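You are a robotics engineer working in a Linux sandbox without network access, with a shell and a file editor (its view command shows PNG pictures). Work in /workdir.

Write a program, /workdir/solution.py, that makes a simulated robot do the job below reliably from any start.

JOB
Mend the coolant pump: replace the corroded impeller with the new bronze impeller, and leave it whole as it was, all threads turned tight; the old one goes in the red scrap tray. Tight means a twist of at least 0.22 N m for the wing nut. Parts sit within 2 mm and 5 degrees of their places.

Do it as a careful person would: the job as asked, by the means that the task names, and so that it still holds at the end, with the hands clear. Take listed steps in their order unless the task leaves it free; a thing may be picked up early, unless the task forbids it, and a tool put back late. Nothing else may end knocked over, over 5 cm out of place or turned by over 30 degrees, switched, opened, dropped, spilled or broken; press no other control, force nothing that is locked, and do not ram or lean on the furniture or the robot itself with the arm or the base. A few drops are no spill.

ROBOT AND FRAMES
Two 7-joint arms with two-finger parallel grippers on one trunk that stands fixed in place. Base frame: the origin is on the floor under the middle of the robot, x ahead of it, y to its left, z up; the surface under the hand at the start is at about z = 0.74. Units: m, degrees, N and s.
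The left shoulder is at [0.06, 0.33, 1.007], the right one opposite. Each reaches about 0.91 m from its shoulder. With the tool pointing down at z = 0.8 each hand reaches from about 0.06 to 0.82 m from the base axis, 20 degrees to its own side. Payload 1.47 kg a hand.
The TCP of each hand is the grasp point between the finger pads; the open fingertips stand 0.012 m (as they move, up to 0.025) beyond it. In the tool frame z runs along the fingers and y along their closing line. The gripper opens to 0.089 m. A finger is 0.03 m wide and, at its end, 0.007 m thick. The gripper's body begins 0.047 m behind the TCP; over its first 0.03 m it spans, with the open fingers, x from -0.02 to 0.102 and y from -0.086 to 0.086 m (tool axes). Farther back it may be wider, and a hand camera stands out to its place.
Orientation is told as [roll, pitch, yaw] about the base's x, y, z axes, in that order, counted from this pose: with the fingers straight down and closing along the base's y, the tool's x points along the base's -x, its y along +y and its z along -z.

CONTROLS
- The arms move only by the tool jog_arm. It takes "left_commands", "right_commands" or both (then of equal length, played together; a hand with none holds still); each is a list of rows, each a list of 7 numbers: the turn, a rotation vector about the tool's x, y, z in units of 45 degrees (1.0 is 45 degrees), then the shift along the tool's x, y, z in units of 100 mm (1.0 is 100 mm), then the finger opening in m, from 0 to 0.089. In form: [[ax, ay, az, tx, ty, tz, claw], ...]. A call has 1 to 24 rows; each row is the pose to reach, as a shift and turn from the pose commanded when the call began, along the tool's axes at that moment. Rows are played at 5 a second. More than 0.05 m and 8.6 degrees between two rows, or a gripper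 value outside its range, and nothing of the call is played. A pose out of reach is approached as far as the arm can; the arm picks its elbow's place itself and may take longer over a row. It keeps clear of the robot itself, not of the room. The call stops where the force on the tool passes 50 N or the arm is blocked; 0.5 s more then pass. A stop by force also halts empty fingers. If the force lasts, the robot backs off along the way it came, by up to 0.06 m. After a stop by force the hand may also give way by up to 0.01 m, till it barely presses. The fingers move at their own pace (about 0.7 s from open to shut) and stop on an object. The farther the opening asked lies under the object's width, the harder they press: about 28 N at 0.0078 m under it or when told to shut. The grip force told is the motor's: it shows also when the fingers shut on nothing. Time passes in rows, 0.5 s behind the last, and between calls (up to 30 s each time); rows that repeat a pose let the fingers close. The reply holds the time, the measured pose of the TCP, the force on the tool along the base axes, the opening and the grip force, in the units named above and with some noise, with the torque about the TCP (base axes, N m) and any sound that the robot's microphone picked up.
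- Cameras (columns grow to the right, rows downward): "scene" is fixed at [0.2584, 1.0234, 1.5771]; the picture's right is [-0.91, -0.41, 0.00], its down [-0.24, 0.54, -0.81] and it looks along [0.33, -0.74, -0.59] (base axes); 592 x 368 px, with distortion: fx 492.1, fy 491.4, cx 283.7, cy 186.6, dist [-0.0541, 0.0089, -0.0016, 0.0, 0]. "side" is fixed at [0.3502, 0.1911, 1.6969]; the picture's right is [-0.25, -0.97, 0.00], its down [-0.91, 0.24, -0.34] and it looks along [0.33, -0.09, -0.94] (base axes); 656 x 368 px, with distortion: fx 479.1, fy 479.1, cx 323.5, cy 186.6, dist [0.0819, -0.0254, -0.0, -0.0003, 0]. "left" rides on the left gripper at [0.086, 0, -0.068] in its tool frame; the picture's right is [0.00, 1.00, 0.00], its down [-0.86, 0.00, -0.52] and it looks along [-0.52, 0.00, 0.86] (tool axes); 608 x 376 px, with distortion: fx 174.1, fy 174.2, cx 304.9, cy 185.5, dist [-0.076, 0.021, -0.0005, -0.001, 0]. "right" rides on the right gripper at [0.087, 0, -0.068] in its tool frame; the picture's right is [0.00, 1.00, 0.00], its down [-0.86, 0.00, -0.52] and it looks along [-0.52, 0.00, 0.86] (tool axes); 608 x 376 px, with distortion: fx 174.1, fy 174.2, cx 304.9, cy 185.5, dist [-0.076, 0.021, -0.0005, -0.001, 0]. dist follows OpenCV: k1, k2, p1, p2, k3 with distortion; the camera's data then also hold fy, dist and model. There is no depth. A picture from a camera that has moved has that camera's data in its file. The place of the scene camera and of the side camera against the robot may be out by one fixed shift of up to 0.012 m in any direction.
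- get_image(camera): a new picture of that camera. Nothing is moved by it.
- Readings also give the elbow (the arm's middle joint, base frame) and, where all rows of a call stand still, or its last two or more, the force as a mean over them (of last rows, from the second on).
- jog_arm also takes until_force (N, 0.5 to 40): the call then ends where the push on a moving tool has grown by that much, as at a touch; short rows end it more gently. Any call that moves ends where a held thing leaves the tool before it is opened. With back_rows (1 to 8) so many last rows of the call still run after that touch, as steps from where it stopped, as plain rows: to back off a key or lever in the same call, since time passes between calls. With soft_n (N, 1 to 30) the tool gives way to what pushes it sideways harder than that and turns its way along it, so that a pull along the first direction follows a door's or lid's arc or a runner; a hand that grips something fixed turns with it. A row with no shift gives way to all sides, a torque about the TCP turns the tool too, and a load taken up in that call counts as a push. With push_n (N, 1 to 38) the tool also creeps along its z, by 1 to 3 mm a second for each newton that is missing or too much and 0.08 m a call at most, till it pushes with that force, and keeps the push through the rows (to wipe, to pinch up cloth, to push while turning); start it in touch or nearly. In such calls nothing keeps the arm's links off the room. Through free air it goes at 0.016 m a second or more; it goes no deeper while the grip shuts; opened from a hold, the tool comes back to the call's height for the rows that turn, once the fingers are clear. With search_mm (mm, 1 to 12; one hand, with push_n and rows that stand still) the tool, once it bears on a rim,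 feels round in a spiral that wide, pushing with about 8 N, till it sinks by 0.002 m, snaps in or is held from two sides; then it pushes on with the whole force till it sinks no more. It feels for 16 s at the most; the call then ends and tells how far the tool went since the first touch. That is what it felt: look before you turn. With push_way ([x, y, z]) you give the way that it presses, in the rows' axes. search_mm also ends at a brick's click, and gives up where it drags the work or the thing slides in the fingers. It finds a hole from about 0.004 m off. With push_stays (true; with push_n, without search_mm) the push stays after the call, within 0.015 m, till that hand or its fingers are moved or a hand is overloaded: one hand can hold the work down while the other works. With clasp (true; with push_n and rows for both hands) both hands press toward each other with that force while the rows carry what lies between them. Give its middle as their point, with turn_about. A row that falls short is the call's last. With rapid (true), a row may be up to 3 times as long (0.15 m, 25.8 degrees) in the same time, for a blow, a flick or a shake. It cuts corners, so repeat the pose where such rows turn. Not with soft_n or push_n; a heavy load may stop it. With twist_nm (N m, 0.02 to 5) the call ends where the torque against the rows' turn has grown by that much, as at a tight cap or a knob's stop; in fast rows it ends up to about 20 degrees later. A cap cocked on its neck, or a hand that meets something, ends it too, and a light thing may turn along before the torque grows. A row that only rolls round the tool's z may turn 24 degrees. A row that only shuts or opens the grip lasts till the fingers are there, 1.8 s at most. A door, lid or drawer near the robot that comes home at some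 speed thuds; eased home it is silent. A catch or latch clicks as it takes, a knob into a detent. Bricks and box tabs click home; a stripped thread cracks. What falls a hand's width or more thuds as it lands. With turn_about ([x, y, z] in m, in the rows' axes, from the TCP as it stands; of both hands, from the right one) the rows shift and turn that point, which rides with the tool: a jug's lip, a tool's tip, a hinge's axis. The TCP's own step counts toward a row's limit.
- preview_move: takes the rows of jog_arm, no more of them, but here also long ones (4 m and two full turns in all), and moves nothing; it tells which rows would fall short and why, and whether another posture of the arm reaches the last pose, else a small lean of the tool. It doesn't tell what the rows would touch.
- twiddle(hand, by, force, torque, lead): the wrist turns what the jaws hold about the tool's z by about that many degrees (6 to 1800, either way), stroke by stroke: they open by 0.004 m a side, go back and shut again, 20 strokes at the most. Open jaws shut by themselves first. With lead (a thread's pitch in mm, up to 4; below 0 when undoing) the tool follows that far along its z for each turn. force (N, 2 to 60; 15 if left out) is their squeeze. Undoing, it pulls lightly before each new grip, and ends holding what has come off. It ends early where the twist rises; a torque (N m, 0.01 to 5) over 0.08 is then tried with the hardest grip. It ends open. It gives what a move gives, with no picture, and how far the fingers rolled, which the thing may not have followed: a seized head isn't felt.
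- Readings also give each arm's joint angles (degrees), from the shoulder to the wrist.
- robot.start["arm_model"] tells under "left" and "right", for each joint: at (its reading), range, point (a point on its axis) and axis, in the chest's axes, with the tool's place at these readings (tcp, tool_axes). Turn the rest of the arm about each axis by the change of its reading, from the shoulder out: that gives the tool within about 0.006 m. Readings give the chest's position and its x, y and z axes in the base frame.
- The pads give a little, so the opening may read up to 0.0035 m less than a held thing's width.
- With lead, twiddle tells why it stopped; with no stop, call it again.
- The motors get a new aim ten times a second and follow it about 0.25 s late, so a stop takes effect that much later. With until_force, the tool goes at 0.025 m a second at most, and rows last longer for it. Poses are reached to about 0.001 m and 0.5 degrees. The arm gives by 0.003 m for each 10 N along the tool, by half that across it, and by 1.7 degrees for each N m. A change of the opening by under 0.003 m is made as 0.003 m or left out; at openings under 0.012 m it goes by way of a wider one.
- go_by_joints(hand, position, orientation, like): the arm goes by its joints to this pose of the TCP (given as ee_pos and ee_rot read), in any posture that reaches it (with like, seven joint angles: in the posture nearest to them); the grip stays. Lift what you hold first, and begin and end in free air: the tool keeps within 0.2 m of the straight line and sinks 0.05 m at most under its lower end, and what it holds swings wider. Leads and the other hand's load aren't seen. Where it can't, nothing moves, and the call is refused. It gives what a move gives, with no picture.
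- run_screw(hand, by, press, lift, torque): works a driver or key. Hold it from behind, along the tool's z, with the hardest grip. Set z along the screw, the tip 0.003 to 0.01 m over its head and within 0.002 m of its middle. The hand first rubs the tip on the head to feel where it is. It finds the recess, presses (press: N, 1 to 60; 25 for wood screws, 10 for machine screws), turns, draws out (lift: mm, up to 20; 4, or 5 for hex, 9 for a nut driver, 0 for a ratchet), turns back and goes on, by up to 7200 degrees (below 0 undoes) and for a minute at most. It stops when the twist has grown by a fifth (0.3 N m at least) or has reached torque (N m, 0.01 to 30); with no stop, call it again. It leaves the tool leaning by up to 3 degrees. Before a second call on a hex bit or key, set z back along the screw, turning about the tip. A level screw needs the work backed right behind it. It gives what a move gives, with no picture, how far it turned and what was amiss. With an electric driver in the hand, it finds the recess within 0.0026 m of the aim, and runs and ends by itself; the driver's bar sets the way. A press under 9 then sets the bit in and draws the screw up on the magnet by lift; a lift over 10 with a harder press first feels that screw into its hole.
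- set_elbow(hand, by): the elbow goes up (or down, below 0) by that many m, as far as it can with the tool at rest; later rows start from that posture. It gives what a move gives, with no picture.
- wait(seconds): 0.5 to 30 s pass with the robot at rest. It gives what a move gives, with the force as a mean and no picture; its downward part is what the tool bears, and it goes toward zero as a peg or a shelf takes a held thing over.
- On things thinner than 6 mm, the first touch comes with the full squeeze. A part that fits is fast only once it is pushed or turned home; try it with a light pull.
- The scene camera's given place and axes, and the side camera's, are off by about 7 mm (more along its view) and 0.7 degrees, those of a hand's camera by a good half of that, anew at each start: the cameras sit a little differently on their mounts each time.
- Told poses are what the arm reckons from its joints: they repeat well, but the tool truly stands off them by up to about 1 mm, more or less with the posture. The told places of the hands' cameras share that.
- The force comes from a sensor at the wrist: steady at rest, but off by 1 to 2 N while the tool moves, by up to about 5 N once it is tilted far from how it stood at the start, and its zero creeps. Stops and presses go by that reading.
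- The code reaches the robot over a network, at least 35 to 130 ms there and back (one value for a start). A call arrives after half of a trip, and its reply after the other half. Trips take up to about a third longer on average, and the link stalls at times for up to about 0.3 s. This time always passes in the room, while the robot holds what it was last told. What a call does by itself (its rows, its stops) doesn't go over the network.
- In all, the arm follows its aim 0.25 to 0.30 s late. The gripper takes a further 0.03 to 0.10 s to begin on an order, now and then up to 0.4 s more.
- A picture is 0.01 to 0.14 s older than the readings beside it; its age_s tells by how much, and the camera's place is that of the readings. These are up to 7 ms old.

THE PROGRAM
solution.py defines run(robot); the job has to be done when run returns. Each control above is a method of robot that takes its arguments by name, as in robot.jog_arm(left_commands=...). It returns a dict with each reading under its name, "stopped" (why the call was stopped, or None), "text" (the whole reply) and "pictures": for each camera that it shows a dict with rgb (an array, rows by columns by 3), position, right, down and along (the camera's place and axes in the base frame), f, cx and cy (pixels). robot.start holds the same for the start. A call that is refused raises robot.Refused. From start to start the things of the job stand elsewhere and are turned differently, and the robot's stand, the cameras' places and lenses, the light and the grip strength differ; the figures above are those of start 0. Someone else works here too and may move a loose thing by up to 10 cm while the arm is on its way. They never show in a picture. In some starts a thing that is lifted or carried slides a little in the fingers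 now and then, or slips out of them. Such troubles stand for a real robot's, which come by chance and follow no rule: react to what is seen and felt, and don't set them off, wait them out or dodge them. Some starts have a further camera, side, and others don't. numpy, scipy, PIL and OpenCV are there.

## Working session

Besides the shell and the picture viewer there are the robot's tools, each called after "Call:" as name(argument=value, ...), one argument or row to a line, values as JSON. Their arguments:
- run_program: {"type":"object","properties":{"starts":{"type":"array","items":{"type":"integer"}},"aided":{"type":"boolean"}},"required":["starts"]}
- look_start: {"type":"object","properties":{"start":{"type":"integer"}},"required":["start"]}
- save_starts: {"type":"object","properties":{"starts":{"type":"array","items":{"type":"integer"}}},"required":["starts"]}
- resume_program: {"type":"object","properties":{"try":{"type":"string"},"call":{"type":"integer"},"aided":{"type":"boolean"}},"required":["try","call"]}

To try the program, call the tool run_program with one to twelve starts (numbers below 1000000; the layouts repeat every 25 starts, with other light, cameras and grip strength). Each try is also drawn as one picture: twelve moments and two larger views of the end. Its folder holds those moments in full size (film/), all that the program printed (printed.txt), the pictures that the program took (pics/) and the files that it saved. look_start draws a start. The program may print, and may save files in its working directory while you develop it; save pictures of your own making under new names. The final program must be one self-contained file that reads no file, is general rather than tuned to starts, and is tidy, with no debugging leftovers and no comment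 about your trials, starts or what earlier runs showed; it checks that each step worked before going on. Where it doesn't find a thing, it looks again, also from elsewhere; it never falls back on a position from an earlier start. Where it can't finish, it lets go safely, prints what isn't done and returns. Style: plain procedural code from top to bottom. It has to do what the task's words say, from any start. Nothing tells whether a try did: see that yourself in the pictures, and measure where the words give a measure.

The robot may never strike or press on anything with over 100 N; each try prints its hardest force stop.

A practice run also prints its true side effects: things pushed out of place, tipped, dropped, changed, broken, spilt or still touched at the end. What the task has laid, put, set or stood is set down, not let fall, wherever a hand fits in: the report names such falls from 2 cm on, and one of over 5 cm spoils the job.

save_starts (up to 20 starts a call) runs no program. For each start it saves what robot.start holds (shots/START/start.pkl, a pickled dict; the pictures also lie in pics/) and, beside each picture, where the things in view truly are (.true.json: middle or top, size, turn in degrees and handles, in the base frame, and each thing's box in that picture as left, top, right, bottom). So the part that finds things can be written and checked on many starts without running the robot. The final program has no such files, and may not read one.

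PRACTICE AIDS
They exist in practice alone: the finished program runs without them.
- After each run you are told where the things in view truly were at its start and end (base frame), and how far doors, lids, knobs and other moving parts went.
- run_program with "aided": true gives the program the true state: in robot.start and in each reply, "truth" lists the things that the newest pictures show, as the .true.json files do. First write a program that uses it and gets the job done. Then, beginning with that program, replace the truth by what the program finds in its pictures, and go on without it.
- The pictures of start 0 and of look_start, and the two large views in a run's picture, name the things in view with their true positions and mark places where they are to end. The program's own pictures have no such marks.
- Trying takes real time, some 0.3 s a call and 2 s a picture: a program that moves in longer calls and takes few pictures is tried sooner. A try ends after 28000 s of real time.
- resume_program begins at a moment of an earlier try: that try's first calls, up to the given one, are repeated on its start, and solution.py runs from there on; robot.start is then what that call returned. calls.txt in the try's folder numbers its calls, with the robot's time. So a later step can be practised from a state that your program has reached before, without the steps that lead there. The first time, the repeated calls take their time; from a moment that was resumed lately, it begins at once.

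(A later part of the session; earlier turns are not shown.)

```bash
cd /workdir/dev; ls -la; wc -l p*.py; cat mk.sh; cat p1_head.py
```

```text
total 292
drwxr-xr-x 6 agent agent  4096 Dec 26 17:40 .
drwxr-xr-x 9 agent agent  4096 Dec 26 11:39 ..
-rw-r--r-- 1 agent agent   827 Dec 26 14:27 a1.py
-rw-r--r-- 1 agent agent   626 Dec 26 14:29 a2.py
-rw-r--r-- 1 agent agent   910 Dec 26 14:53 a3.py
-rw-r--r-- 1 agent agent  1156 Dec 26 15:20 a4.py
-rw-r--r-- 1 agent agent  1970 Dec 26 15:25 a5.py
-rw-r--r-- 1 agent agent   627 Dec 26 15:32 a6.py
-rw-r--r-- 1 agent agent  2054 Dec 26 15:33 a7.py
drwxr-xr-x 2 agent agent  4096 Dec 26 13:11 bak1
drwxr-xr-x 2 agent agent  4096 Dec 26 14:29 bak2
drwxr-xr-x 2 agent agent  4096 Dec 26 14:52 bak3
drwxr-xr-x 2 agent agent  4096 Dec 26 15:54 bak4
-rw-r--r-- 1 agent agent  4439 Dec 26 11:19 base.py
-rw-r--r-- 1 agent agent  1713 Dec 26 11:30 cal.py
-rw-r--r-- 1 agent agent  1073 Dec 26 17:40 cases.py
-rw-r--r-- 1 agent agent  4964 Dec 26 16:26 dbg.py
-rw-r--r-- 1 agent agent   963 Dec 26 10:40 e1.py
-rw-r--r-- 1 agent agent  4445 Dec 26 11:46 e10.py
-rw-r--r-- 1 agent agent  1289 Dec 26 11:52 e11.py
-rw-r--r-- 1 agent agent  2751 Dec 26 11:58 e12.py
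-rw-r--r-- 1 agent agent   757 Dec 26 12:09 e13.py
-rw-r--r-- 1 agent agent  1563 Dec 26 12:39 e14.py
-rw-r--r-- 1 agent agent  1395 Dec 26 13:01 e15.py
-rw-r--r-- 1 agent agent   925 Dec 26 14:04 e16.py
-rw-r--r-- 1 agent agent  1703 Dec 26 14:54 e17.py
-rw-r--r-- 1 agent agent  1664 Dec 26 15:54 e18.py
-rw-r--r-- 1 agent agent   297 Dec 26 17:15 e19.py
-rw-r--r-- 1 agent agent  1015 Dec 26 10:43 e2.py
-rw-r--r-- 1 agent agent  1019 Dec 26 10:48 e3.py
-rw-r--r-- 1 agent agent   962 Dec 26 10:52 e4.py
-rw-r--r-- 1 agent agent   644 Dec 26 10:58 e5.py
-rw-r--r-- 1 agent agent  1612 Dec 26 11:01 e6.py
-rw-r--r-- 1 agent agent  1817 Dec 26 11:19 e7.py
-rw-r--r-- 1 agent agent  1139 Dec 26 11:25 e8.py
-rw-r--r-- 1 agent agent  3244 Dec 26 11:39 e9.py
-rw-r--r-- 1 agent agent   389 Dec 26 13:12 ed.py
-rw-r--r-- 1 agent agent  1007 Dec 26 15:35 inj.py
-rw-r--r-- 1 agent agent  1638 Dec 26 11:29 m1.py
-rw-r--r-- 1 agent agent  1561 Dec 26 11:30 m1b.py
-rw-r--r-- 1 agent agent  4531 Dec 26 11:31 m2.py
-rwxr-xr-x 1 agent agent   168 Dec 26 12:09 mk.sh
-rw-r--r-- 1 agent agent  1436 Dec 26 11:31 mounts.pkl
-rw-r--r-- 1 agent agent  2114 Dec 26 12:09 off.py
-rw-r--r-- 1 agent agent  6397 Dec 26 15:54 p1_head.py
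-rw-r--r-- 1 agent agent  6189 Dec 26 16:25 p2_shapes.py
-rw-r--r-- 1 agent agent 10405 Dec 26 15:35 p3_vision.py
-rw-r--r-- 1 agent agent 21156 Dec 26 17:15 p4_handling.py
-rw-r--r-- 1 agent agent 12875 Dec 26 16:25 p5_job.py
-rwxr-xr-x 1 agent agent   348 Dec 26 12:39 res.sh
-rw-r--r-- 1 agent agent   566 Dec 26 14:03 t.py
-rw-r--r-- 1 agent agent   557 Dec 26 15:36 t_survey.py
-rw-r--r-- 1 agent agent  2002 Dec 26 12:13 tplan.py
-rw-r--r-- 1 agent agent  1790 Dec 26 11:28 v0.py
-rw-r--r-- 1 agent agent  6249 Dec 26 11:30 v1.py
-rw-r--r-- 1 agent agent   325 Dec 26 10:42 vw.py
  192 p1_head.py
  106 p2_shapes.py
  198 p3_vision.py
  419 p4_handling.py
  278 p5_job.py
 1193 total
#!/bin/bash
cd /workdir/dev; cat p1_head.py p2_shapes.py p3_vision.py p4_handling.py p5_job.py dbg.py "$@" > ../solution.py; python3 -m py_compile ../solution.py; date
"""Replace the impeller of the coolant pump.

A pose is [x, y, z, yaw, lean about x, lean about y] in the base frame (m, degrees). For a part it tells
the middle of its foot, for a hand the point between its closed fingertips.
"""
import cv2
import numpy as np
from scipy.spatial.transform import Rotation

# ------------------------------------------------------------------------------------------------ robot

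SIDE = {"left": 1, "right": -1}
DOWN = np.diag([-1.0, 1.0, -1.0])
TIP = 0.025                     # closed fingertips beyond the TCP
ROLL_RANGE = (30.0, 320.0)      # usable turn of the wrist, counted from "camera toward the shoulder"
LONGEST_STRETCH = 0.638         # shoulder to wrist, a little short of the straight arm

state = {}
aim = {}
grip = {}
mount = {}


class Mishap(Exception):
    """One attempt at a step went wrong; it can be tried again."""


class Trouble(Exception):
    """A step of the job cannot be done."""


def pose_of(x, y, z, yaw=0.0, lean=(0.0, 0.0)):
    return np.array([x, y, z, yaw, *lean], float)


def raised(pose, by):
    return pose + [0, 0, by, 0, 0, 0]


def at_height(pose, z):
    return raised(pose, z - pose[2])


def rotation(pose):
    lean = Rotation.from_rotvec([pose[4], pose[5], 0], degrees=True)
    return (lean * Rotation.from_euler("z", pose[3], degrees=True)).as_matrix()


def nearest_angle(angle, near, period=360.0):
    return angle + period * np.round((near - angle) / period)


def pose_from(position, axes, near_yaw):
    hinge = np.cross([0, 0, 1], axes[:, 2])
    sine = max(np.linalg.norm(hinge), 1e-12)
    lean = hinge / sine * np.degrees(np.arctan2(sine, axes[2, 2]))
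    flat = Rotation.from_rotvec(-lean, degrees=True).as_matrix() @ axes
    return pose_of(*position, nearest_angle(np.degrees(np.arctan2(flat[1, 0], flat[0, 0])), near_yaw), lean[:2])


def carried(pose, start, end):
    """Where pose goes when the frame that it is fixed to goes from start to end."""
    turn = rotation(end) @ rotation(start).T
    return pose_from(end[:3] + turn @ (pose[:3] - start[:3]), turn @ rotation(pose), pose[3] + end[3] - start[3])


def mounted(local, pose):
    return carried(local, np.zeros(6), pose)


def placed(points, pose):
    return points @ rotation(pose).T + pose[:3]


def apart(a, b):
    return float(np.hypot(a[0] - b[0], a[1] - b[1]))


def tilt(pose):
    return float(np.hypot(pose[4], pose[5]))


def shoulder(hand):
    return np.array([0.06, 0.33 * SIDE[hand], 1.007])


def hand_on_side(place):
    return "left" if place[1] > 0 else "right"


def bearing(hand, place):
    return np.degrees(np.arctan2(place[1] - shoulder(hand)[1], place[0] - shoulder(hand)[0]))


def tool_frame(pose):
    axes = rotation(pose) @ DOWN
    return pose[:3] - TIP * axes[:, 2], axes


def stretch(hand, pose):
    tcp, axes = tool_frame(pose)
    arm = tcp - 0.247 * axes[:, 2] - shoulder(hand)
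    along = arm @ axes[:, 2]
    return np.hypot(along, np.sqrt(arm @ arm - along ** 2) - 0.076)


def leant(hand, pose, by):
    """The pose with its fingers leant away from the shoulder."""
    angle = np.radians(bearing(hand, pose))
    return pose + [0, 0, 0, 0, by * np.sin(angle), -by * np.cos(angle)]


def within_reach(hand, pose):
    for lean in np.arange(0, 30, 0.5):
        if stretch(hand, leant(hand, pose, lean)) <= LONGEST_STRETCH:
            break
    return leant(hand, pose, lean)


def stance(hand, place, height, roll):
    return within_reach(hand, pose_of(*place[:2], height, bearing(hand, place) + SIDE[hand] * roll))


def roll_of(hand, pose):
    return SIDE[hand] * (pose[3] - bearing(hand, pose))


def reading(hand, name):
    return state["reply"][f"{hand}_{name}"]


def measured(hand):
    axes = Rotation.from_euler("xyz", reading(hand, "ee_rot"), degrees=True).as_matrix()
    tip = np.array(reading(hand, "ee_pos")) - TIP * axes[:, 2]
    return pose_from(tip, axes, bearing(hand, tip) + SIDE[hand] * (reading(hand, "joint angles")[6] + 180))


def follow(hand, way, **options):
    """Play (pose, opening) steps. Tells whether the hand went all the way."""
    for first in range(0, len(way), 24):
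        steps = way[first:first + 24]
        origin, axes = tool_frame(aim[hand])
        rows = []
        for pose, opening in steps:
            tcp, to_axes = tool_frame(pose)
            turn = Rotation.from_matrix(axes.T @ to_axes).as_rotvec(degrees=True) / 45
            rows.append([float(v) for v in (*turn, *(axes.T @ (tcp - origin) * 10), opening)])
        reply = state["reply"] = state["robot"].jog_arm(**{hand + "_commands": rows}, **options)
        aim[hand], grip[hand] = steps[-1][0].copy(), steps[-1][1]
        if reply["stopped"] or "push_n" in options or "out of reach" in reply["text"]:
            aim[hand] = measured(hand)
            state["stopped"].add(hand)
            return False
    return True


def line(start, end, opening, step, turn):
    count = int(max(1, np.ceil(np.linalg.norm(end[:3] - start[:3]) / step - 1e-6),
                    np.ceil(np.linalg.norm(end[3:] - start[3:]) / turn - 1e-6)))
    return [(start + (end - start) * k / count, opening) for k in range(1, count + 1)]


def move(hand, pose, opening=None, step=0.04, turn=8.0, hold=0, **options):
    way = line(aim[hand], pose, grip[hand] if opening is None else opening, step, turn)
    if turn > 8:
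        options["rapid"] = True
    return follow(hand, way + way[-1:] * hold, **options)


def set_fingers(hand, opening):
    follow(hand, [(aim[hand], opening)])
    return reading(hand, "opening")


def lower(hand, by, force=3.0, step=0.001):
    """Go straight down. Tells whether something was touched on the way."""
    return not move(hand, raised(aim[hand], -by), step=step, until_force=force)


def settle(hand):
    """In free air: give the arm its aim afresh, as a stop leaves the commanded pose slightly off, and let it rest."""
    tcp, axes = tool_frame(aim[hand])
    angles = Rotation.from_matrix(axes @ DOWN).as_euler("xyz", degrees=True)
    if hand in state["stopped"]:
        try:
            state["reply"] = state["robot"].go_by_joints(hand=hand, position=tcp.tolist(), orientation=angles.tolist(),
                                                         like=list(reading(hand, "joint angles")))
            state["stopped"].remove(hand)
        except state["robot"].Refused:
            aim[hand] = measured(hand)
    move(hand, aim[hand])
```

```bash
cd /workdir/dev; cat p2_shapes.py; cat p3_vision.py
```

```text
# ----------------------------------------------------------------------------------------------- shapes
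# An edge point is [x, y, z, outward normal (3), colour weights (3), wall]. The weighted colour is higher
# on the inner side. With a wall below it (wall > 0) an edge only counts where that wall faces away from
# the camera, at the foot of a wall (wall < 0) only where it faces the camera.
# A solid is an upright cylinder (x, y, radius, bottom, top).

LIGHT, GREEN, RED, TEAL, WARM = (1 / 3, 1 / 3, 1 / 3), (0, 1, 0), (1, -1, 0), (-1, 1, 0), (1, 0, -1)
STUDS = [(0.066 * np.cos(a), 0.066 * np.sin(a)) for a in np.radians([0, 120, 240])]
IMPELLER_SEAT, SHAFT_TOP, COVER_SEAT, NUT_SEAT, STUD_TOP, TUBE_TOP = 0.043, 0.071, 0.064, 0.072, 0.085, 0.104
PLATE_TOP, TRAY_FLOOR, TRAY_RIM = 0.008, 0.004, 0.030
THREAD, HALF_TURNS = 0.0075, 12         # how far a wing nut rises and turns before it is loose


def edge_points(points, z, normals, colour, wall):
    return np.array([[*p, z, *n, 0, *colour, wall] for p, n in zip(points, normals)])


def ring(x, y, z, radius, colour, count, hole=False, wall=0.0):
    angle = np.linspace(0, 2 * np.pi, count, endpoint=False)
    normals = np.stack([np.cos(angle), np.sin(angle)], 1)
    return edge_points([x, y] + radius * normals, z, -normals if hole else normals, colour, wall)


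def polygon(corners, z, colour, count, margin, hole=False, wall=0.0):
    points, normals = [], []
    for a, b in zip(np.array(corners), np.roll(corners, -1, 0)):
        points += [a + (b - a) * t for t in np.linspace(margin, 1 - margin, count)]
        normals += [np.array([b[1] - a[1], a[0] - b[0]]) / np.linalg.norm(b - a) * (-1 if hole else 1)] * count
    return edge_points(points, z, normals, colour, wall)


def box(x0, x1, y0, y1):
    return [(x0, y0), (x1, y0), (x1, y1), (x0, y1)]


def vane(turn):
    u = np.linspace(-0.85, 0.8, 10) + np.array([[0], [1e-3]])
    angle = np.radians(turn - 3.88 + 27.44 * u - 0.71 * u * u)
    middle, ahead = (0.027 + 0.012 * u)[..., None] * np.stack([np.cos(angle), np.sin(angle)], -1)
    normals = (ahead - middle)[:, ::-1] * [1, -1] / np.linalg.norm(ahead - middle, axis=1)[:, None]
    return np.vstack([edge_points(middle + s * 0.00117 * normals, 0.0145, s * normals, GREEN, 0) for s in (1, -1)])


def cover_edges(z):
    return [ring(0, 0, z + 0.008, 0.0551, LIGHT, 90, wall=0.008), ring(0, 0, z + 0.04, 0.0161, LIGHT, 36, hole=True),
            *[ring(x, y, z + 0.008, 0.0122, LIGHT, 24, wall=0.008) for x, y in STUDS]]


def cover_solids(z):
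    return [(0, 0, 0.023, z + 0.008, z + 0.04), (0, 0, 0.056, z, z + 0.0075),
            *[(x, y, 0.013, z, z + 0.0075) for x, y in STUDS]]


HEXAGON = [(np.cos(a), np.sin(a)) for a in np.radians(np.arange(0, 360, 60))]
PLATE = [polygon(box(-0.075, 0.0747, -0.0848, 0.0848), 0.0075, TEAL, 14, 0.05, wall=0.008),
         polygon(box(-0.0725, -0.0596, -0.05, 0.05), 0.009, LIGHT, 12, 0.2)]
HOUSING = [(0, 0, 0.056, 0.03, 0.063), *[(x, y, 0.014, 0.04, 0.063) for x, y in STUDS]]
CLOSED_PUMP = dict(
    edges=np.vstack(PLATE + cover_edges(COVER_SEAT)), period=360, radius=0.11, paint="teal", level=0.01,
    solids=HOUSING + cover_solids(COVER_SEAT) + [(x, y, 0.009, NUT_SEAT, STUD_TOP) for x, y in STUDS])
TRAY = dict(
    edges=np.vstack([polygon(box(-0.07, 0.07, -0.07, 0.07), TRAY_RIM, RED, 14, 0.12, wall=0.03),
                     polygon(box(-0.07, 0.07, -0.07, 0.07), 0, RED, 14, 0.12, wall=-0.03)]),
    name="scrap tray", solids=[], period=90, radius=0.1, paint="red", level=0.015, rise=0.002)
NEW_IMPELLER = dict(
    name="bronze impeller",
    edges=np.vstack([ring(0, 0, 0.0026, 0.0397, WARM, 70), *[vane(turn) for turn in range(0, 360, 60)],
                     ring(0, 0, 0.029, 0.0119, GREEN, 24),
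                     polygon(0.0058 * np.array(HEXAGON), 0.029, LIGHT, 4, 0.25, hole=True)]),
    solids=[(0, 0, 0.013, 0.004, 0.028), (0, 0, 0.04, 0, 0.0026)], period=60, radius=0.04, height=0.029,
    paint="bronze", level=0.01, width=(0.0205, 0.0275), opening=0.045, grip_height=0.016,
    seat=IMPELLER_SEAT, entry=SHAFT_TOP - IMPELLER_SEAT, rise=0.001, other_hand=3)
OLD_IMPELLER = dict(NEW_IMPELLER, name="corroded impeller", paint="brown", rise=0.004)
COVER = dict(
    name="cover",
    edges=np.vstack(cover_edges(0) + [ring(x, y, 0.008, 0.005, LIGHT, 16, hole=True, wall=0.008) for x, y in STUDS]),
    solids=cover_solids(0), period=120, radius=0.078, height=0.04,
    paint="light", level=0.008, width=(0.0405, 0.0475), opening=0.068, grip_height=0.016,
    seat=COVER_SEAT, entry=STUD_TOP - COVER_SEAT, rise=0.001, other_hand=10)
NUT = dict(
    name="wing nut",
    edges=np.vstack([ring(0, 0, 0.00985, 0.0076, LIGHT, 20), ring(0, 0, 0.00985, 0.0045, LIGHT, 14, hole=True),
                     polygon(box(0.0108, 0.0172, -0.0016, 0.0016), 0.0198, LIGHT, 3, 0.3),
                     polygon(box(-0.0172, -0.0108, -0.0016, 0.0016), 0.0198, LIGHT, 3, 0.3)]),
    solids=[], period=180, radius=0.02, height=0.02,
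    paint="light", level=0.012, width=(0.002, 0.042), opening=0.046, grip_height=0.002,
    seat=NUT_SEAT + THREAD, entry=STUD_TOP - NUT_SEAT - THREAD, rise=0.0005, other_hand=15)


def lying_nut(edges):
    """A nut with its wing tips along y and its hub up or toward +x. It is gripped by these tips, right on the bench."""
    return dict(NUT, edges=np.vstack(edges), period=360, opening=0.054, grip_height=-0.003)


def wings(roll, pitch, height):
    corners = np.array([(11.2, 8.1), (7, 16.1), (0, 19.2), (-5.6, 16.8), (-4.6, 11.2), (2.5, 7.5)]) / 1000
    edges = np.vstack([polygon(wing, 0.0016, LIGHT, 4, 0.2) for wing in (corners, corners[::-1] * [1, -1])])
    edges[:, :3] = placed(edges[:, :3], pose_of(0, 0, height, 0, (roll, pitch)))
    return edges


NUT_FORMS = [NUT, lying_nut([wings(17, 0, 0.008)]), lying_nut([wings(-17, 0, 0.008)]), lying_nut([wings(0, -30, 0.0046)]),
             lying_nut([ring(0, 0, 0.0198, 0.0078, LIGHT, 20), ring(0, 0, 0.0198, 0.0045, LIGHT, 14, hole=True),
                        *[edge_points([(0.0016 * side, y)], 0.021 - 0.525 * abs(y), [(side, 0)], LIGHT, 0)
                          for side in (1, -1) for y in (-0.015, -0.013, -0.011, 0.011, 0.013, 0.015)]])]

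# ----------------------------------------------------------------------------------------------- vision


def view_from(camera, picture):
    view = dict(picture, camera=camera, image=picture["rgb"].astype(np.float32), position=np.array(picture["position"]),
                axes=Rotation.from_matrix(np.array([picture[k] for k in ("right", "down", "along")]).T).as_matrix())
    if camera in SIDE:
        view.update(hand=measured(camera), opening=reading(camera, "opening"))
    return view


def look(camera):
    return view_from(camera, state["robot"].get_image(camera=camera)["pictures"][camera])


def camera_frame(view):
    offset = mount.get(view["camera"], np.zeros(6))
    return view["position"] + view["axes"] @ offset[:3], view["axes"] @ Rotation.from_rotvec(offset[3:]).as_matrix()


def project(view, points):
    position, axes = camera_frame(view)
    local = (points - position) @ axes
    depth = np.maximum(local[..., 2], 1e-3)
    x, y = local[..., 0] / depth, local[..., 1] / depth
    k1, k2, p1, p2, k3 = view.get("dist", np.zeros(5))
    r2 = x * x + y * y
    scale = 1 + r2 * (k1 + r2 * (k2 + r2 * k3))
    return np.stack([view["cx"] + view["f"] * (x * scale + 2 * p1 * x * y + p2 * (r2 + 2 * x * x)),
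                     view["cy"] + view.get("fy", view["f"]) * (y * scale + p1 * (r2 + 2 * y * y) + 2 * p2 * x * y)], -1)


def sample(image, pixels, how=cv2.INTER_LINEAR):
    pixels = pixels.astype(np.float32)
    return cv2.remap(image, pixels[..., 0], pixels[..., 1], how, borderMode=cv2.BORDER_REPLICATE)


def in_sight(view, points, things=()):
    """Which points lie in the picture and behind neither the gripper nor one of the (shape, pose) things."""
    eye = camera_frame(view)[0]
    pixels = project(view, points)
    seen = np.all((pixels > 6) & (pixels < np.array(view["image"].shape[1::-1]) - 7), -1)
    if "hand" in view:
        tcp, axes = tool_frame(view["hand"])
        source, target = (eye - tcp) @ axes, (points - tcp) @ axes
        for x in (0.018, 0, -0.018):
            t = (x - source[0]) / np.minimum(target[..., 0] - source[0], -1e-6)
            y = np.abs(source[1] + t * (target[..., 1] - source[1])) - view["opening"] / 2
            z = source[2] + t * (target[..., 2] - source[2])
            seen &= ~((t < 1) & ((z < -0.04) | (z < 0.028) & (y > -0.002) & (y < 0.021 - 0.4 * z)))
    for shape, pose in things:
        axes = rotation(pose)
        source, target = (eye - pose[:3]) @ axes, (points - pose[:3]) @ axes
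        for x, y, radius, bottom, top in shape["solids"]:
            for z in np.linspace(bottom, top, 5):
                t = (z - target[..., 2]) / (source[2] - target[..., 2])
                cut = target[..., :2] + t[..., None] * (source[:2] - target[..., :2]) - [x, y]
                seen &= ~((z > target[..., 2] - 0.0005) & (top > target[..., 2] + 0.0005)
                          & (np.linalg.norm(cut, axis=-1) < radius))
    return seen


def outline(view, shape, pose, others):
    """The visible edge points of a shape: their rows, places, pixels and outward directions in the picture."""
    edges, axes = shape["edges"], rotation(pose)
    points, normals = placed(edges[:, :3], pose), edges[:, 3:6] @ axes.T
    rays = camera_frame(view)[0] - points
    keep = edges[:, 9] * np.sum(normals * rays, 1) / np.abs(rays @ axes[:, 2]) < 0.0003
    keep &= in_sight(view, points, [(shape, pose), *others])
    points, normals = points[keep], normals[keep]
    pixels = project(view, points)
    along = project(view, points + 1e-4 * np.cross(axes[:, 2], normals)) - pixels
    across = along[:, ::-1] * [1, -1] / np.maximum(np.linalg.norm(along, axis=1), 1e-9)[:, None]
    across *= np.sign(np.sum(across * (project(view, points + 1e-4 * normals) - pixels), 1))[:, None]
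    return edges[keep], points, pixels, across


def scan(views, shape, pose, span, yaws, others=()):
    """The pose on a grid round the given one at which the shape's edges show the most contrast."""
    steps = np.linspace(-span, span, 2 * int(np.ceil(span / min(0.003, shape["radius"] / 20))) + 1)
    shifts = np.array([(x, y, 0) for x in steps for y in steps])
    images = [cv2.GaussianBlur(view["image"], (0, 0), 0.7) for view in views]
    best, best_score = pose, -np.inf
    for yaw in yaws:
        turned = pose + [0, 0, 0, yaw, 0, 0]
        total, count = np.zeros(len(shifts)), 10
        for view, image in zip(views, images):
            edges, points, _, across = outline(view, shape, turned, others)
            if len(edges):
                pixels = project(view, points + shifts[:, None])
                step = sample(image, pixels - 1.5 * across) - sample(image, pixels + 1.5 * across)
                total += np.tanh(np.einsum("snc,nc->sn", step, edges[:, 6:9]) / 20).sum(1)
                count += len(edges)
        if total.max() / count > best_score:
            best, best_score = turned + [*shifts[total.argmax()], 0, 0, 0], total.max() / count
    return best


def match_edges(view, shape, pose, others, reach):
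    """For each visible edge point: its place on the shape, the nearest fitting edge, its normal and a weight."""
    edges, _, pixels, across = outline(view, shape, pose, others)
    if not len(edges):
        return edges[:, :3], pixels, across, np.zeros(0)
    offsets = np.arange(-reach - 1, reach + 1.01, 0.25)
    lines = pixels[:, None] + offsets[:, None] * across[:, None]
    colours = np.mean([sample(view["image"], lines + side * across[:, None, ::-1] * [1, -1], cv2.INTER_CUBIC)
                       for side in (-0.7, 0, 0.7)], 0)
    profile = np.einsum("nsc,nc->ns", colours, edges[:, 6:9])
    slope, offsets = (profile[:, :-6] - profile[:, 6:]) / 1.5, offsets[4:-4]
    before, here, after = slope[:, :-2], slope[:, 1:-1], slope[:, 2:]
    peaks = (here >= before) & (here > after) & (here > 2.5)
    pick = np.arange(len(edges)), np.argmax(peaks * here * np.exp(-0.5 * (offsets / reach) ** 2), 1)
    bend = np.minimum(before[pick] - 2 * here[pick] + after[pick], -1e-6)
    offset = offsets[pick[1]] + 0.25 * np.clip(0.5 * (before[pick] - after[pick]) / bend, -1, 1) - 0.17
    return edges[:, :3], pixels + offset[:, None] * across, across, peaks[pick] * np.minimum(1, here[pick] / 12)


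NARROW, MEDIUM, WIDE = (2, 1.5, 1.5), (4, 3, 2, 2, 1.5), (8, 5, 3, 2, 2, 1.5)     # pixels searched, round by round


def fit(views, shape, pose, slack, others=(), reaches=MEDIUM, calibrate=None):
    """Pull a pose onto the edges in the views; slack tells how sure each of its six numbers is.

    With calibrate, the mount of that camera is adjusted too. Returns the pose and the share of edge points
    that agree with it.
    """
    prior, sigma = np.array(pose, float), np.array(slack, float)
    if calibrate:
        prior, sigma = np.append(prior, np.zeros(6)), np.append(sigma, [0.004] * 3 + [0.008] * 3)
    values = np.append(pose, mount[calibrate]) if calibrate else prior.copy()

    def misses(trial):
        if calibrate:
            mount[calibrate] = trial[6:]
        return np.concatenate([np.sum((project(view, placed(points, trial[:6])) - found) * across, 1)
                               for view, (points, found, across, _) in zip(views, matches)])

    for reach in reaches:
        matches = [match_edges(view, shape, values[:6], others, reach) for view in views]
        strength = np.concatenate([match[3] for match in matches])
        miss = misses(values)
        slopes = np.stack([(misses(values + nudge * 1e-3) - miss) * 1e3 for nudge in np.diag(sigma)], 1)
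        change = np.zeros(len(values))
        for _ in range(8):
            weight = 4 * strength / (1 + ((miss + slopes @ change) / (0.2 * reach)) ** 2)
            change = np.linalg.solve(slopes.T @ (slopes * weight[:, None]) + np.eye(len(values)),
                                     -slopes.T @ (weight * miss) - (values - prior) / sigma)
        values = values + change * sigma
        miss = misses(values)
    return values[:6], np.sum((strength > 0) & (np.abs(miss) < 0.7)) / max(len(miss), 0.3 * len(shape["edges"]))


CELL = 0.004
GRID = np.stack(np.meshgrid(np.arange(0.28, 0.96, CELL), np.arange(-0.56, 0.56, CELL), indexing="ij"), -1)


def paint_map(view, level):
    """The bench from above, as the view shows it at a height over the top: a mask for each kind of paint."""
    points = np.dstack([GRID, np.full(GRID.shape[:2], state["table"] + level)])
    seen = in_sight(view, points)
    colours = sample(view["image"], project(view, points))
    if not seen.any():
        seen[0, 0] = True
    levels = colours[seen].sum(1)
    bench = np.median(colours[seen][levels <= np.percentile(levels, 60)], 0)
    red, green, blue = np.moveaxis(colours / np.maximum(bench, 1), -1, 0) + 0.02
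    grey = (red + green + blue) / 3
    vivid = 1 - np.minimum(np.minimum(red, green), blue) / np.maximum(np.maximum(red, green), blue)
    masks = dict(teal=(green > 1.35 * red) & (green > blue),
                 red=(red > 1.9 * green) & (green < 1.3 * blue) & (red > 0.8),
                 bronze=(red > 1.15 * green) & (green > 1.35 * blue) & (red > 1.05),
                 brown=(red > 1.1 * green) & (green > 1.07 * blue) & (red < 1.7),
                 light=(vivid < 0.18) & (grey > 1.45),
                 bench=(vivid < 0.15) & (grey > 0.65) & (grey < 1.3))
    return {name: mask & seen for name, mask in masks.items()} | {"seen": seen}


def share(mask, inner, outer):
    """For each cell, the share of the ring round it that the mask covers."""
    reach = int(outer / CELL)
    distance = CELL * np.hypot(*np.mgrid[-reach:reach + 1, -reach:reach + 1])
    kernel = ((distance >= inner) & (distance <= outer)).astype(np.float32)
    return cv2.filter2D(mask.astype(np.float32), -1, kernel / kernel.sum(), borderType=cv2.BORDER_CONSTANT)


def blobs(view, shape, allowed=True):
    """Places where the view shows a patch of the shape's paint and size, the likeliest first."""
    masks = paint_map(view, shape["level"])
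    paint, radius = masks[shape["paint"]], shape["radius"]
    score = share(paint, 0, 0.85 * radius) - share(paint | masks["light"], 1.2 * radius, 1.2 * radius + 0.025)
    score = score * allowed
    places = []
    while len(places) < 5 and score.max() > 0.08:
        places.append(GRID[np.unravel_index(score.argmax(), score.shape)])
        score[np.linalg.norm(GRID - places[-1], axis=-1) < 1.5 * radius] = 0
    return places
```

```bash
cd /workdir/dev; cat p4_handling.py
```

```text
# --------------------------------------------------------------------------------------------- handling
# A part is a dict with its shape, its last known pose, its axis in the pump, "loose" (False while it is on
# its shaft or studs) and "fallen" (True from a slip until it is found again).

HOVER = 0.035                   # height at which a part is brought over the place where it is to stand

parts = {}
pump = {}


def is_nut(part):
    return part["shape"]["name"] == NUT["name"]


def is_lying(part):
    return is_nut(part) and part["shape"] is not NUT


def seat_of(hand, part):
    return mounted(pose_of(*part["axis"], part["shape"]["seat"]), pump[hand])


def obstacles(without=None):
    """Upright cylinders (x, y, radius, top) for all that stands on the bench."""
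    body = [(0, 0, 0.057, IMPELLER_SEAT), *[(0.025, y, 0.016, COVER_SEAT) for y in np.linspace(-0.105, -0.05, 6)],
            *[(x, y, 0.007, COVER_SEAT) for x, y in ring(0, 0, 0, 0.051, RED, 30)[:, :2]],
            *[(x, y, 0.014, COVER_SEAT) for x, y in STUDS], *[(x, y, 0.007, STUD_TOP) for x, y in STUDS],
            *[(x, y, 0.016, PLATE_TOP) for x, y in polygon(box(-0.06, 0.06, -0.07, 0.07), 0, RED, 9, 0)[:, :2]],
            *[(x, y, 0.009, 0.017) for x, y in box(-0.061, 0.061, -0.071, 0.071)]]
    rim = polygon(box(-0.07, 0.07, -0.07, 0.07), 0, RED, 8, 0)
    things = [(body, pump[state["main"]]), ([(x, y, 0.01, TRAY_RIM) for x, y in rim[:, :2]], parts["tray"]["pose"])]
    for part in parts.values():
        shape = part["shape"]
        if part is not without and shape is not TRAY:
            things.append((np.delete(shape["solids"], 3, 1) if shape is COVER else [(0, 0, shape["radius"], shape["height"])],
                           part["pose"]))
    rows = [(np.array(solids), pose) for solids, pose in things]
    return np.vstack([np.column_stack([placed(solids[:, :3] * [1, 1, 0], pose)[:, :2], solids[:, 2], pose[2] + solids[:, 3]])
                      for solids, pose in rows])


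def clearance(pose, opening, solids):
    """The least gap between the gripper at a pose and the cylinders."""
    fingers = [(x, side * (opening / 2 + out), z) for x in (-0.015, 0, 0.015) for side in (1, -1)
               for z, out in ((0, 0), (0, 0.008), (0.02, 0.012), (0.04, 0.024), (0.06, 0.034))]
    knuckles = [(x, y, 0.072) for x in (-0.025, 0, 0.025) for y in np.linspace(-0.086, 0.086, 11)]
    camera = [(x, y, 0.072) for x in np.linspace(-0.105, -0.04, 5) for y in np.linspace(-0.035, 0.035, 5)]
    points = placed(np.array(fingers + knuckles + camera), pose)[:, None]
    beside = np.linalg.norm(points[..., :2] - solids[:, :2], axis=-1) - solids[:, 2]
    return np.maximum(beside, points[..., 2] - solids[:, 3]).min(initial=1)


def holds(hand, part):
    least, most = part["shape"]["width"]
    return grip[hand] == 0 and least < reading(hand, "opening") < most


def confirm_hold(hand, part):
    if not holds(hand, part):
        raise Mishap(f"the {part['shape']['name']} slipped out of the fingers")


def travel(hand, pose, opening=None, part=None):
    """Go up, across and down to a pose, over all that stands in between, with the part if one is held."""
    start, solids = aim[hand], obstacles(part)
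    reach, hang = (part["shape"]["radius"], part["shape"]["grip_height"]) if part else (0.0, 0.0)
    path = np.linspace(start[:2], pose[:2], 40)[:, None]
    near = np.linalg.norm(path - solids[:, :2], axis=-1).min(0) - solids[:, 2] < max(reach, 0.055) + 0.015
    height = max(start[2], pose[2], state["table"] + 0.06, *(solids[near, 3] + hang + 0.015))
    legs = [(within_reach(hand, at_height(start, height)), None)] if height > start[2] + 0.002 else []
    legs += [(within_reach(hand, at_height(pose, height)), opening)]
    legs += [(pose, opening)] if height > pose[2] + 1e-4 else []
    for end, leg_opening in legs:
        arrived = move(hand, end, step=0.025, turn=14) if part else move(hand, end, leg_opening, turn=22)
        if part:
            confirm_hold(hand, part)
        if not arrived and state["reply"]["stopped"]:
            raise Mishap(f"the {hand} arm was stopped on its way")


def rest(hand):
    home = stance(hand, (0.3, 0.4 * SIDE[hand]), state["table"] + 0.26, 40)
    if apart(aim[hand], home) > 0.01:
        height = max(aim[hand][2], state["table"] + 0.17)
        if height > aim[hand][2]:
            move(hand, within_reach(hand, at_height(aim[hand], height)))
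        move(hand, home, turn=22)


def use(hand):
    rest("left" if hand == "right" else "right")
    return hand


def yaw_steps(shape):
    return np.arange(-shape["period"] / 2, shape["period"] / 2, np.clip(0.25 / shape["radius"], 3, 10))


def mistaken(views, part, pose):
    """Whether what the views show at that pose is something else that looks like the part."""
    if is_nut(part):
        local = carried(pose, pump[state["main"]], np.zeros(6))
        return all(np.abs(local[:3]) < [0.075, 0.085, 0.005]) or any(
            other is not part and is_nut(other) and np.linalg.norm(other["pose"][:3] - pose[:3]) < 0.014
            for other in parts.values())
    if part["shape"] is NEW_IMPELLER or part["shape"] is OLD_IMPELLER:
        disc = np.linalg.norm(GRID - pose[:2], axis=-1) < 0.035
        maps = [paint_map(view, pose[2] + 0.01 - state["table"]) for view in views]
        bronze, seen = (sum(masks[name][disc].sum() for masks in maps) for name in ("bronze", "seen"))
        return (bronze > 0.15 * seen) != (part["shape"] is NEW_IMPELLER)
    return False


def adopt(views, part, guesses, span, slack, others=()):
    """Give the part the form and pose that the views show best near the guesses. Tells whether they show it."""
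    best, found = 0.65 if is_nut(part) else 0.5, False
    for shape in NUT_FORMS if is_nut(part) and len(views) > 1 else [part["shape"]]:
        for guess in guesses:
            pose = scan(views, shape, guess, span, yaw_steps(shape), others)
            pose, agreement = fit(views, shape, pose, slack, others, WIDE if slack[4] > 1 else MEDIUM)
            if agreement > best and not mistaken(views, part, pose):
                best, found = agreement, True
                part.update(shape=shape, pose=pose_of(*pose[:4]) if is_nut(part) else pose)
    return found


def recognise(views, part, within, others=()):
    """Look for a part as it was last seen, else on the bench at most so far from there."""
    shape, last = part["shape"], part["pose"]
    places = [last[:2]]
    for view in views:
        allowed = np.linalg.norm(GRID - last[:2], axis=-1) < within
        if is_nut(part):
            allowed &= share(paint_map(view, shape["level"])["bench"], 0.026, 0.04) > 0.45
            allowed &= np.linalg.norm(GRID - view["position"][:2], axis=-1) < 0.25
        places += [place for place in blobs(view, shape, allowed) if min(apart(place, other) for other in places) > 0.01]
    guesses = [pose_of(*place, state["table"], last[3]) for place in places]
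    if last[2] > state["table"] + 0.003 or tilt(last) > 3:
        guesses.insert(0, last)
    span, slack = max(0.016, 0.4 * shape["radius"]), [0.01, 0.01, shape["rise"], 5, 0.3, 0.3]
    return any(adopt(views, part, [guess], span, slack, others) for guess in guesses)


def look_round(hand, place, height):
    views = []
    for roll in (60, 175, 290):
        travel(hand, stance(hand, place, height, roll), 0.08)
        settle(hand)
        views.append(look(hand))
    return views


def look_closely(hand, part):
    """Three views of where the part is thought to be, from just above all that stands there."""
    place, solids = part["pose"], obstacles()
    near = np.linalg.norm(solids[:, :2] - place[:2], axis=1) - solids[:, 2] < 0.075
    return look_round(hand, place, max([state["table"] + 0.04, *solids[near, 3]]) + part["shape"]["height"] + 0.003)


def locate(hand, part):
    """Find a loose part from where the hand is, else from places round about. Tells whether it had kept its place."""
    last = part["pose"]
    settle(hand)
    if recognise([look(hand)], part, 0.03 if is_nut(part) else 0.16):
        return apart(part["pose"], last) < 0.012 and abs(part["pose"][3] - last[3]) < 8
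    inward = pump[hand][:2] - [0.15, 0] - last[:2]
    for way, height, within in ((0, 0.14, 0.16), (0.3, 0.2, 1), (0.6, 0.2, 1), (1, 0.2, 1)):
        if recognise(look_round(hand, last[:2] + way * inward, state["table"] + height), part, within):
            return False
    raise Trouble(f"the {part['shape']['name']} is nowhere to be seen")


def seen_on_seat(views, hand, part):
    """Look for a part on its shaft or studs, at any height there, and note how it stands."""
    shape, seat = NUT if is_nut(part) else part["shape"], seat_of(hand, part)
    others = [(COVER, raised(pump[hand], COVER_SEAT))] * is_nut(part)
    rises = np.arange(-THREAD * is_nut(part), shape["entry"] - 0.002, 0.00375)
    guesses = [scan(views, shape, raised(seat, rise), 0, yaw_steps(shape), others) for rise in rises]
    pose, agreement = max((fit(views, shape, guess, [0.0004, 0.0004, 0.002, 5, 1, 1], others, NARROW) for guess in guesses),
                          key=lambda result: result[1])
    seen = agreement > 0.42 and not mistaken(views, part, pose)
    if seen:
        part.update(shape=shape, pose=pose, loose=False)
    return seen


def find_fallen(hand, part):
    """Look where a part has come to rest: on its shaft or studs, on what lies below where it slipped, or farther off."""
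    for _ in range(4):
        last, views = part["pose"], look_closely(use(hand), part)
        if apart(last, seat_of(hand, part)) < 0.04 and seen_on_seat(views, hand, part):
            break
        levels = [0, PLATE_TOP, COVER_SEAT, NUT_SEAT, STUD_TOP] if apart(last, pump[hand]) < 0.15 else [0]
        guesses = [pose_of(*last[:2], state["table"] + level, last[3]) for level in levels]
        part.update(pose=guesses[0], loose=True)
        if adopt(views, part, guesses, 0.03, [0.005, 0.005, 0.005, 5, 8, 8]):
            if apart(part["pose"], last) < 0.015:
                break
        elif not recognise(views, part, 0.25):
            locate(hand, part)
    else:
        raise Trouble(f"the {part['shape']['name']} cannot be made out")
    part["fallen"] = None


def plan_grip(part, target, period):
    """The hand, and its poses at the part and at the target, that lean least and keep clear of all else.

    The part may arrive turned by any multiple of period. The hand only leans about its closing line, so the
    part stays upright in it. A nut is taken askew only where there is no other way; it turns as the fingers shut.
    """
    shape, pose, solids = part["shape"], part["pose"], obstacles(part)
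    best, best_cost = None, np.inf

    def tool(part_pose, yaw, pitch):
        relative = np.radians(yaw - part_pose[3])
        lean = pitch * np.sin(relative), -pitch * np.cos(relative)
        height = shape["grip_height"] + 0.015 * abs(np.sin(np.radians(pitch)))
        return mounted(pose_of(0, 0, height, yaw - part_pose[3], lean), part_pose)

    def cost(hand, tool_pose, foot, lift):
        roll = roll_of(hand, tool_pose)
        if not ROLL_RANGE[0] - 0.5 <= roll <= ROLL_RANGE[1] + 0.5 or stretch(hand, raised(tool_pose, lift)) > LONGEST_STRETCH:
            return np.inf
        gap = clearance(tool_pose, shape["opening"], solids[solids[:, 3] > foot + 0.003])
        if gap < -0.006:
            return np.inf
        return 4000 * max(0, 0.006 - gap) + 300 * max(0, 0.015 - gap) + 0.01 * min(roll, 400 - roll)

    rolls = np.arange(ROLL_RANGE[0], ROLL_RANGE[1] + 1, 10)
    for pitch in sorted(np.arange(-26, 25, 2), key=abs):
        for hand in SIDE:
            yaws = bearing(hand, pose) + SIDE[hand] * rolls
            for yaw in [*set(nearest_angle(pose[3], yaws, shape["period"])), *yaws] if is_nut(part) else yaws:
                skew = abs(nearest_angle(pose[3], yaw, shape["period"]) - yaw) * is_nut(part)
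                total = abs(pitch) + (hand != state["main"]) * shape["other_hand"] + (skew > 1) * (30 + skew / 4)
                total += 25 * sum(abs(nearest_angle(blocked, yaw) - yaw) < 15 for blocked in part.get("blocked", ()))
                if total >= best_cost:
                    continue
                start = tool(pose, yaw, pitch)
                total += cost(hand, start, pose[2], 0.005 if part["loose"] else shape["entry"] + 0.003)
                turns = nearest_angle(target[3] - pose[3], bearing(hand, target) + SIDE[hand] * rolls - yaw, period)
                for turn in set(turns) if total < best_cost else ():
                    end = tool(pose_of(*target[:3], pose[3] + turn, target[4:]), yaw + turn, pitch)
                    end_cost = cost(hand, end, target[2], shape["entry"] + 0.006)
                    if total + end_cost < best_cost:
                        best, best_cost = (hand, start, end), total + end_cost
    return best


def pick_up(part, target, period):
    """Grip a part and lift it clear. Returns the hand and the target, turned as the plan has it."""
    shape = part["shape"]
    for _ in range(6):
        plan = plan_grip(part, target, period)
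        if not plan:
            raise Trouble(f"the {shape['name']} cannot be gripped where it lies")
        hand, start, end = plan
        planned = part["pose"]
        travel(use(hand), within_reach(hand, at_height(start, planned[2] + shape["height"] + 0.02)), shape["opening"])
        if not part["loose"] or is_lying(part):
            settle(hand)
            break
        if locate(hand, part):
            break
        if is_lying(part):
            raise Mishap("a wing nut has toppled")
    else:
        raise Mishap(f"the {shape['name']} does not stay in one place")
    shift = part["pose"] - planned
    start = start + [*shift[:3], shift[3] * is_nut(part), 0, 0]
    move(hand, within_reach(hand, at_height(start, part["pose"][2] + shape["height"] + 0.008)))
    if not move(hand, start, step=0.005, until_force=6) and aim[hand][2] > start[2] + 0.003:
        part.setdefault("blocked", []).append(start[3])
        raise Mishap(f"the fingers met something beside the {shape['name']}")
    set_fingers(hand, 0.0)
    if not holds(hand, part):
        raise Mishap(f"the grip missed the {shape['name']}")
    if shape is NUT:
        part["pose"][3] = nearest_angle(start[3], part["pose"][3], 180)
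    part["in_hand"] = carried(part["pose"], measured(hand), np.zeros(6)) * [1, 0, 1, 1, 1, 1]
    state["held"] = hand, part
    draw = 0.005 if part["loose"] else shape["entry"] + 0.003
    if not move(hand, raised(start, draw), step=0.003, until_force=15) and holds(hand, part):
        raise Mishap(f"the {shape['name']} does not come off")
    part.update(loose=True, blocked=[])
    confirm_hold(hand, part)
    move(hand, within_reach(hand, raised(start, HOVER)), step=0.02)
    confirm_hold(hand, part)
    return hand, pose_of(*target[:3], nearest_angle(target[3], part["pose"][3] + end[3] - start[3], period), target[4:])


def tool_for(part, target):
    """The pose of the hand that puts the held part at the target."""
    return carried(np.zeros(6), part["in_hand"], target)


def check_grip(hand, part):
    """Look whether the held part has slid in the fingers; a nut mirrors too much there to tell. Returns the view."""
    settle(hand)
    confirm_hold(hand, part)
    view = look(hand)
    if not is_nut(part):
        expected = mounted(part["in_hand"], view["hand"])
        fits = [fit([view], part["shape"], raised(expected, -slide), [0.003, 0.003, 0.003, 4, 4, 4], reaches=WIDE)
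                for slide in (0, 0.005, 0.01)]
        pose, agreement = max(fits, key=lambda result: result[1])
        points = part["shape"]["edges"][:, :3]
        if agreement > 0.4 and np.abs(placed(points, pose) - placed(points, expected)).max() > 0.0024:
            part["in_hand"] = carried(pose, view["hand"], np.zeros(6))
    return view


def release(hand, part):
    """Open the fingers and draw them back. The part stays where the hand has it."""
    part["pose"] = mounted(part["in_hand"], measured(hand))
    set_fingers(hand, part["shape"]["opening"])
    state["held"] = None
    move(hand, within_reach(hand, at_height(aim[hand], part["pose"][2] + part["shape"]["height"] + 0.02)))


def set_down(hand, part, target):
    """From close above, lower the held part until it bears on the level place at target, and let go."""
    touched = not move(hand, tool_for(part, raised(target, 0.01)), step=0.005, until_force=6) or lower(hand, 0.022)
    confirm_hold(hand, part)
    if not touched or mounted(part["in_hand"], measured(hand))[2] > target[2] + 0.008:
        state["bare"] &= np.linalg.norm(GRID - target[:2], axis=-1) > 0.04
        raise Mishap(f"the {part['shape']['name']} found no level footing")
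    release(hand, part)


def free_spot(part, hand, tipping=False):
    """A bare piece of bench near the pump where the hand can set the part down; tipped over, it needs more room."""
    shape, centre = part["shape"], pump[hand]
    room = cv2.distanceTransform(np.pad(state["bare"], 1).astype(np.uint8), cv2.DIST_L2, 5)[1:-1, 1:-1] * CELL
    for x, y, radius, top in obstacles(part):
        tall = 0.03 if top > state["table"] + 0.05 else 0.0
        room = np.minimum(room, np.linalg.norm(GRID - [x, y], axis=-1) - radius - tall)
    lack = np.maximum(0, max(shape["radius"], 0.07 if tipping else 0.035) + 0.025 - room)
    span = np.linalg.norm(GRID - shoulder(hand)[:2], axis=-1)
    cost = 30 * lack + np.linalg.norm(GRID - centre[:2], axis=-1) + 2 * np.maximum(0, GRID[..., 0] - centre[0] + 0.1)
    cost += 10 * (np.maximum(0, span - 0.64) + np.maximum(0, (0.52 if tipping else 0.36) - span))
    return pose_of(*GRID[np.unravel_index(cost.argmin(), cost.shape)], state["table"], part["pose"][3])


def stand_up(nut):
    """Take a lying nut by its wing tips, tip the hand over until the nut hangs upright, and set it down so."""
    hand, _ = pick_up(nut, free_spot(nut, state["main"]), 10)
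    spot = free_spot(nut, hand, tipping=True)
    above = pose_of(*spot[:2], state["table"] + 0.045, bearing(hand, spot) + SIDE[hand] * 180)
    travel(hand, leant(hand, above, 62), part=nut)
    lower(hand, 0.045)
    release(hand, nut)
    find_fallen(hand, nut)
    if is_lying(nut):
        raise Mishap("a wing nut does not stand yet")


def recover():
    """After a mishap: set down what is still held, open the fingers and get them clear."""
    if state["held"]:
        hand, part = state["held"]
        move(hand, aim[hand], hold=1)
        if holds(hand, part) and part["loose"]:
            spot = free_spot(part, hand)
            spot[3] = mounted(part["in_hand"], aim[hand])[3] + bearing(hand, spot) - bearing(hand, aim[hand])
            travel(hand, within_reach(hand, tool_for(part, raised(spot, HOVER))), part=part)
            check_grip(hand, part)
            lower(hand, HOVER + 0.02, step=0.002)
            confirm_hold(hand, part)
            release(hand, part)
        elif not holds(hand, part):
            part.update(pose=at_height(mounted(part["in_hand"], aim[hand]), state["table"]), loose=True, fallen=hand)
        state["held"] = None
    for hand in SIDE:
        if aim[hand][2] < state["table"] + 0.12:
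            set_fingers(hand, min(0.089, max(reading(hand, "opening") + 0.012, 0.046)))
            move(hand, within_reach(hand, at_height(aim[hand], state["table"] + 0.13)), step=0.02)


def persist(step, *arguments):
    """Carry out a step, beginning it again after a mishap."""
    for attempt in range(12):
        try:
            if attempt:
                recover()
            for part in parts.values():
                if part.get("fallen") or is_lying(part):
                    find_fallen(part.get("fallen") or hand_on_side(part["pose"]), part)
                if is_lying(part):
                    stand_up(part)
            return step(*arguments)
        except (Mishap, state["robot"].Refused) as mishap:
            print(f"{mishap}; trying again")
    raise Trouble("too many attempts went wrong")


def push_home(hand, part, seat):
    """Carry the held part over its shaft or studs, lower it, feeling for the way on if it stops short, and let go."""
    def home():
        confirm_hold(hand, part)
        pose = mounted(part["in_hand"], measured(hand))
        return pose[2] < seat[2] + min(0.0035, entry / 3) and apart(pose, seat) < 0.006

    entry = part["shape"]["entry"]
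    travel(hand, tool_for(part, raised(seat, entry + 0.008)), part=part)
    for _ in range(2):
        check_grip(hand, part)
        move(hand, tool_for(part, raised(seat, entry + 0.005)), step=0.01)
        touched = lower(hand, entry + 0.01, force=5, step=0.0015)
        if touched and not home():
            down = tool_frame(aim[hand])[1].T @ [0, 0, -1]
            move(hand, aim[hand], hold=1, push_n=6 if is_nut(part) else 12, search_mm=5, push_way=down.tolist())
        if touched and home():
            release(hand, part)
            return
        move(hand, at_height(aim[hand], tool_for(part, raised(seat, entry + 0.008))[2]), step=0.005)
    raise Mishap(f"the {part['shape']['name']} does not go home")
```

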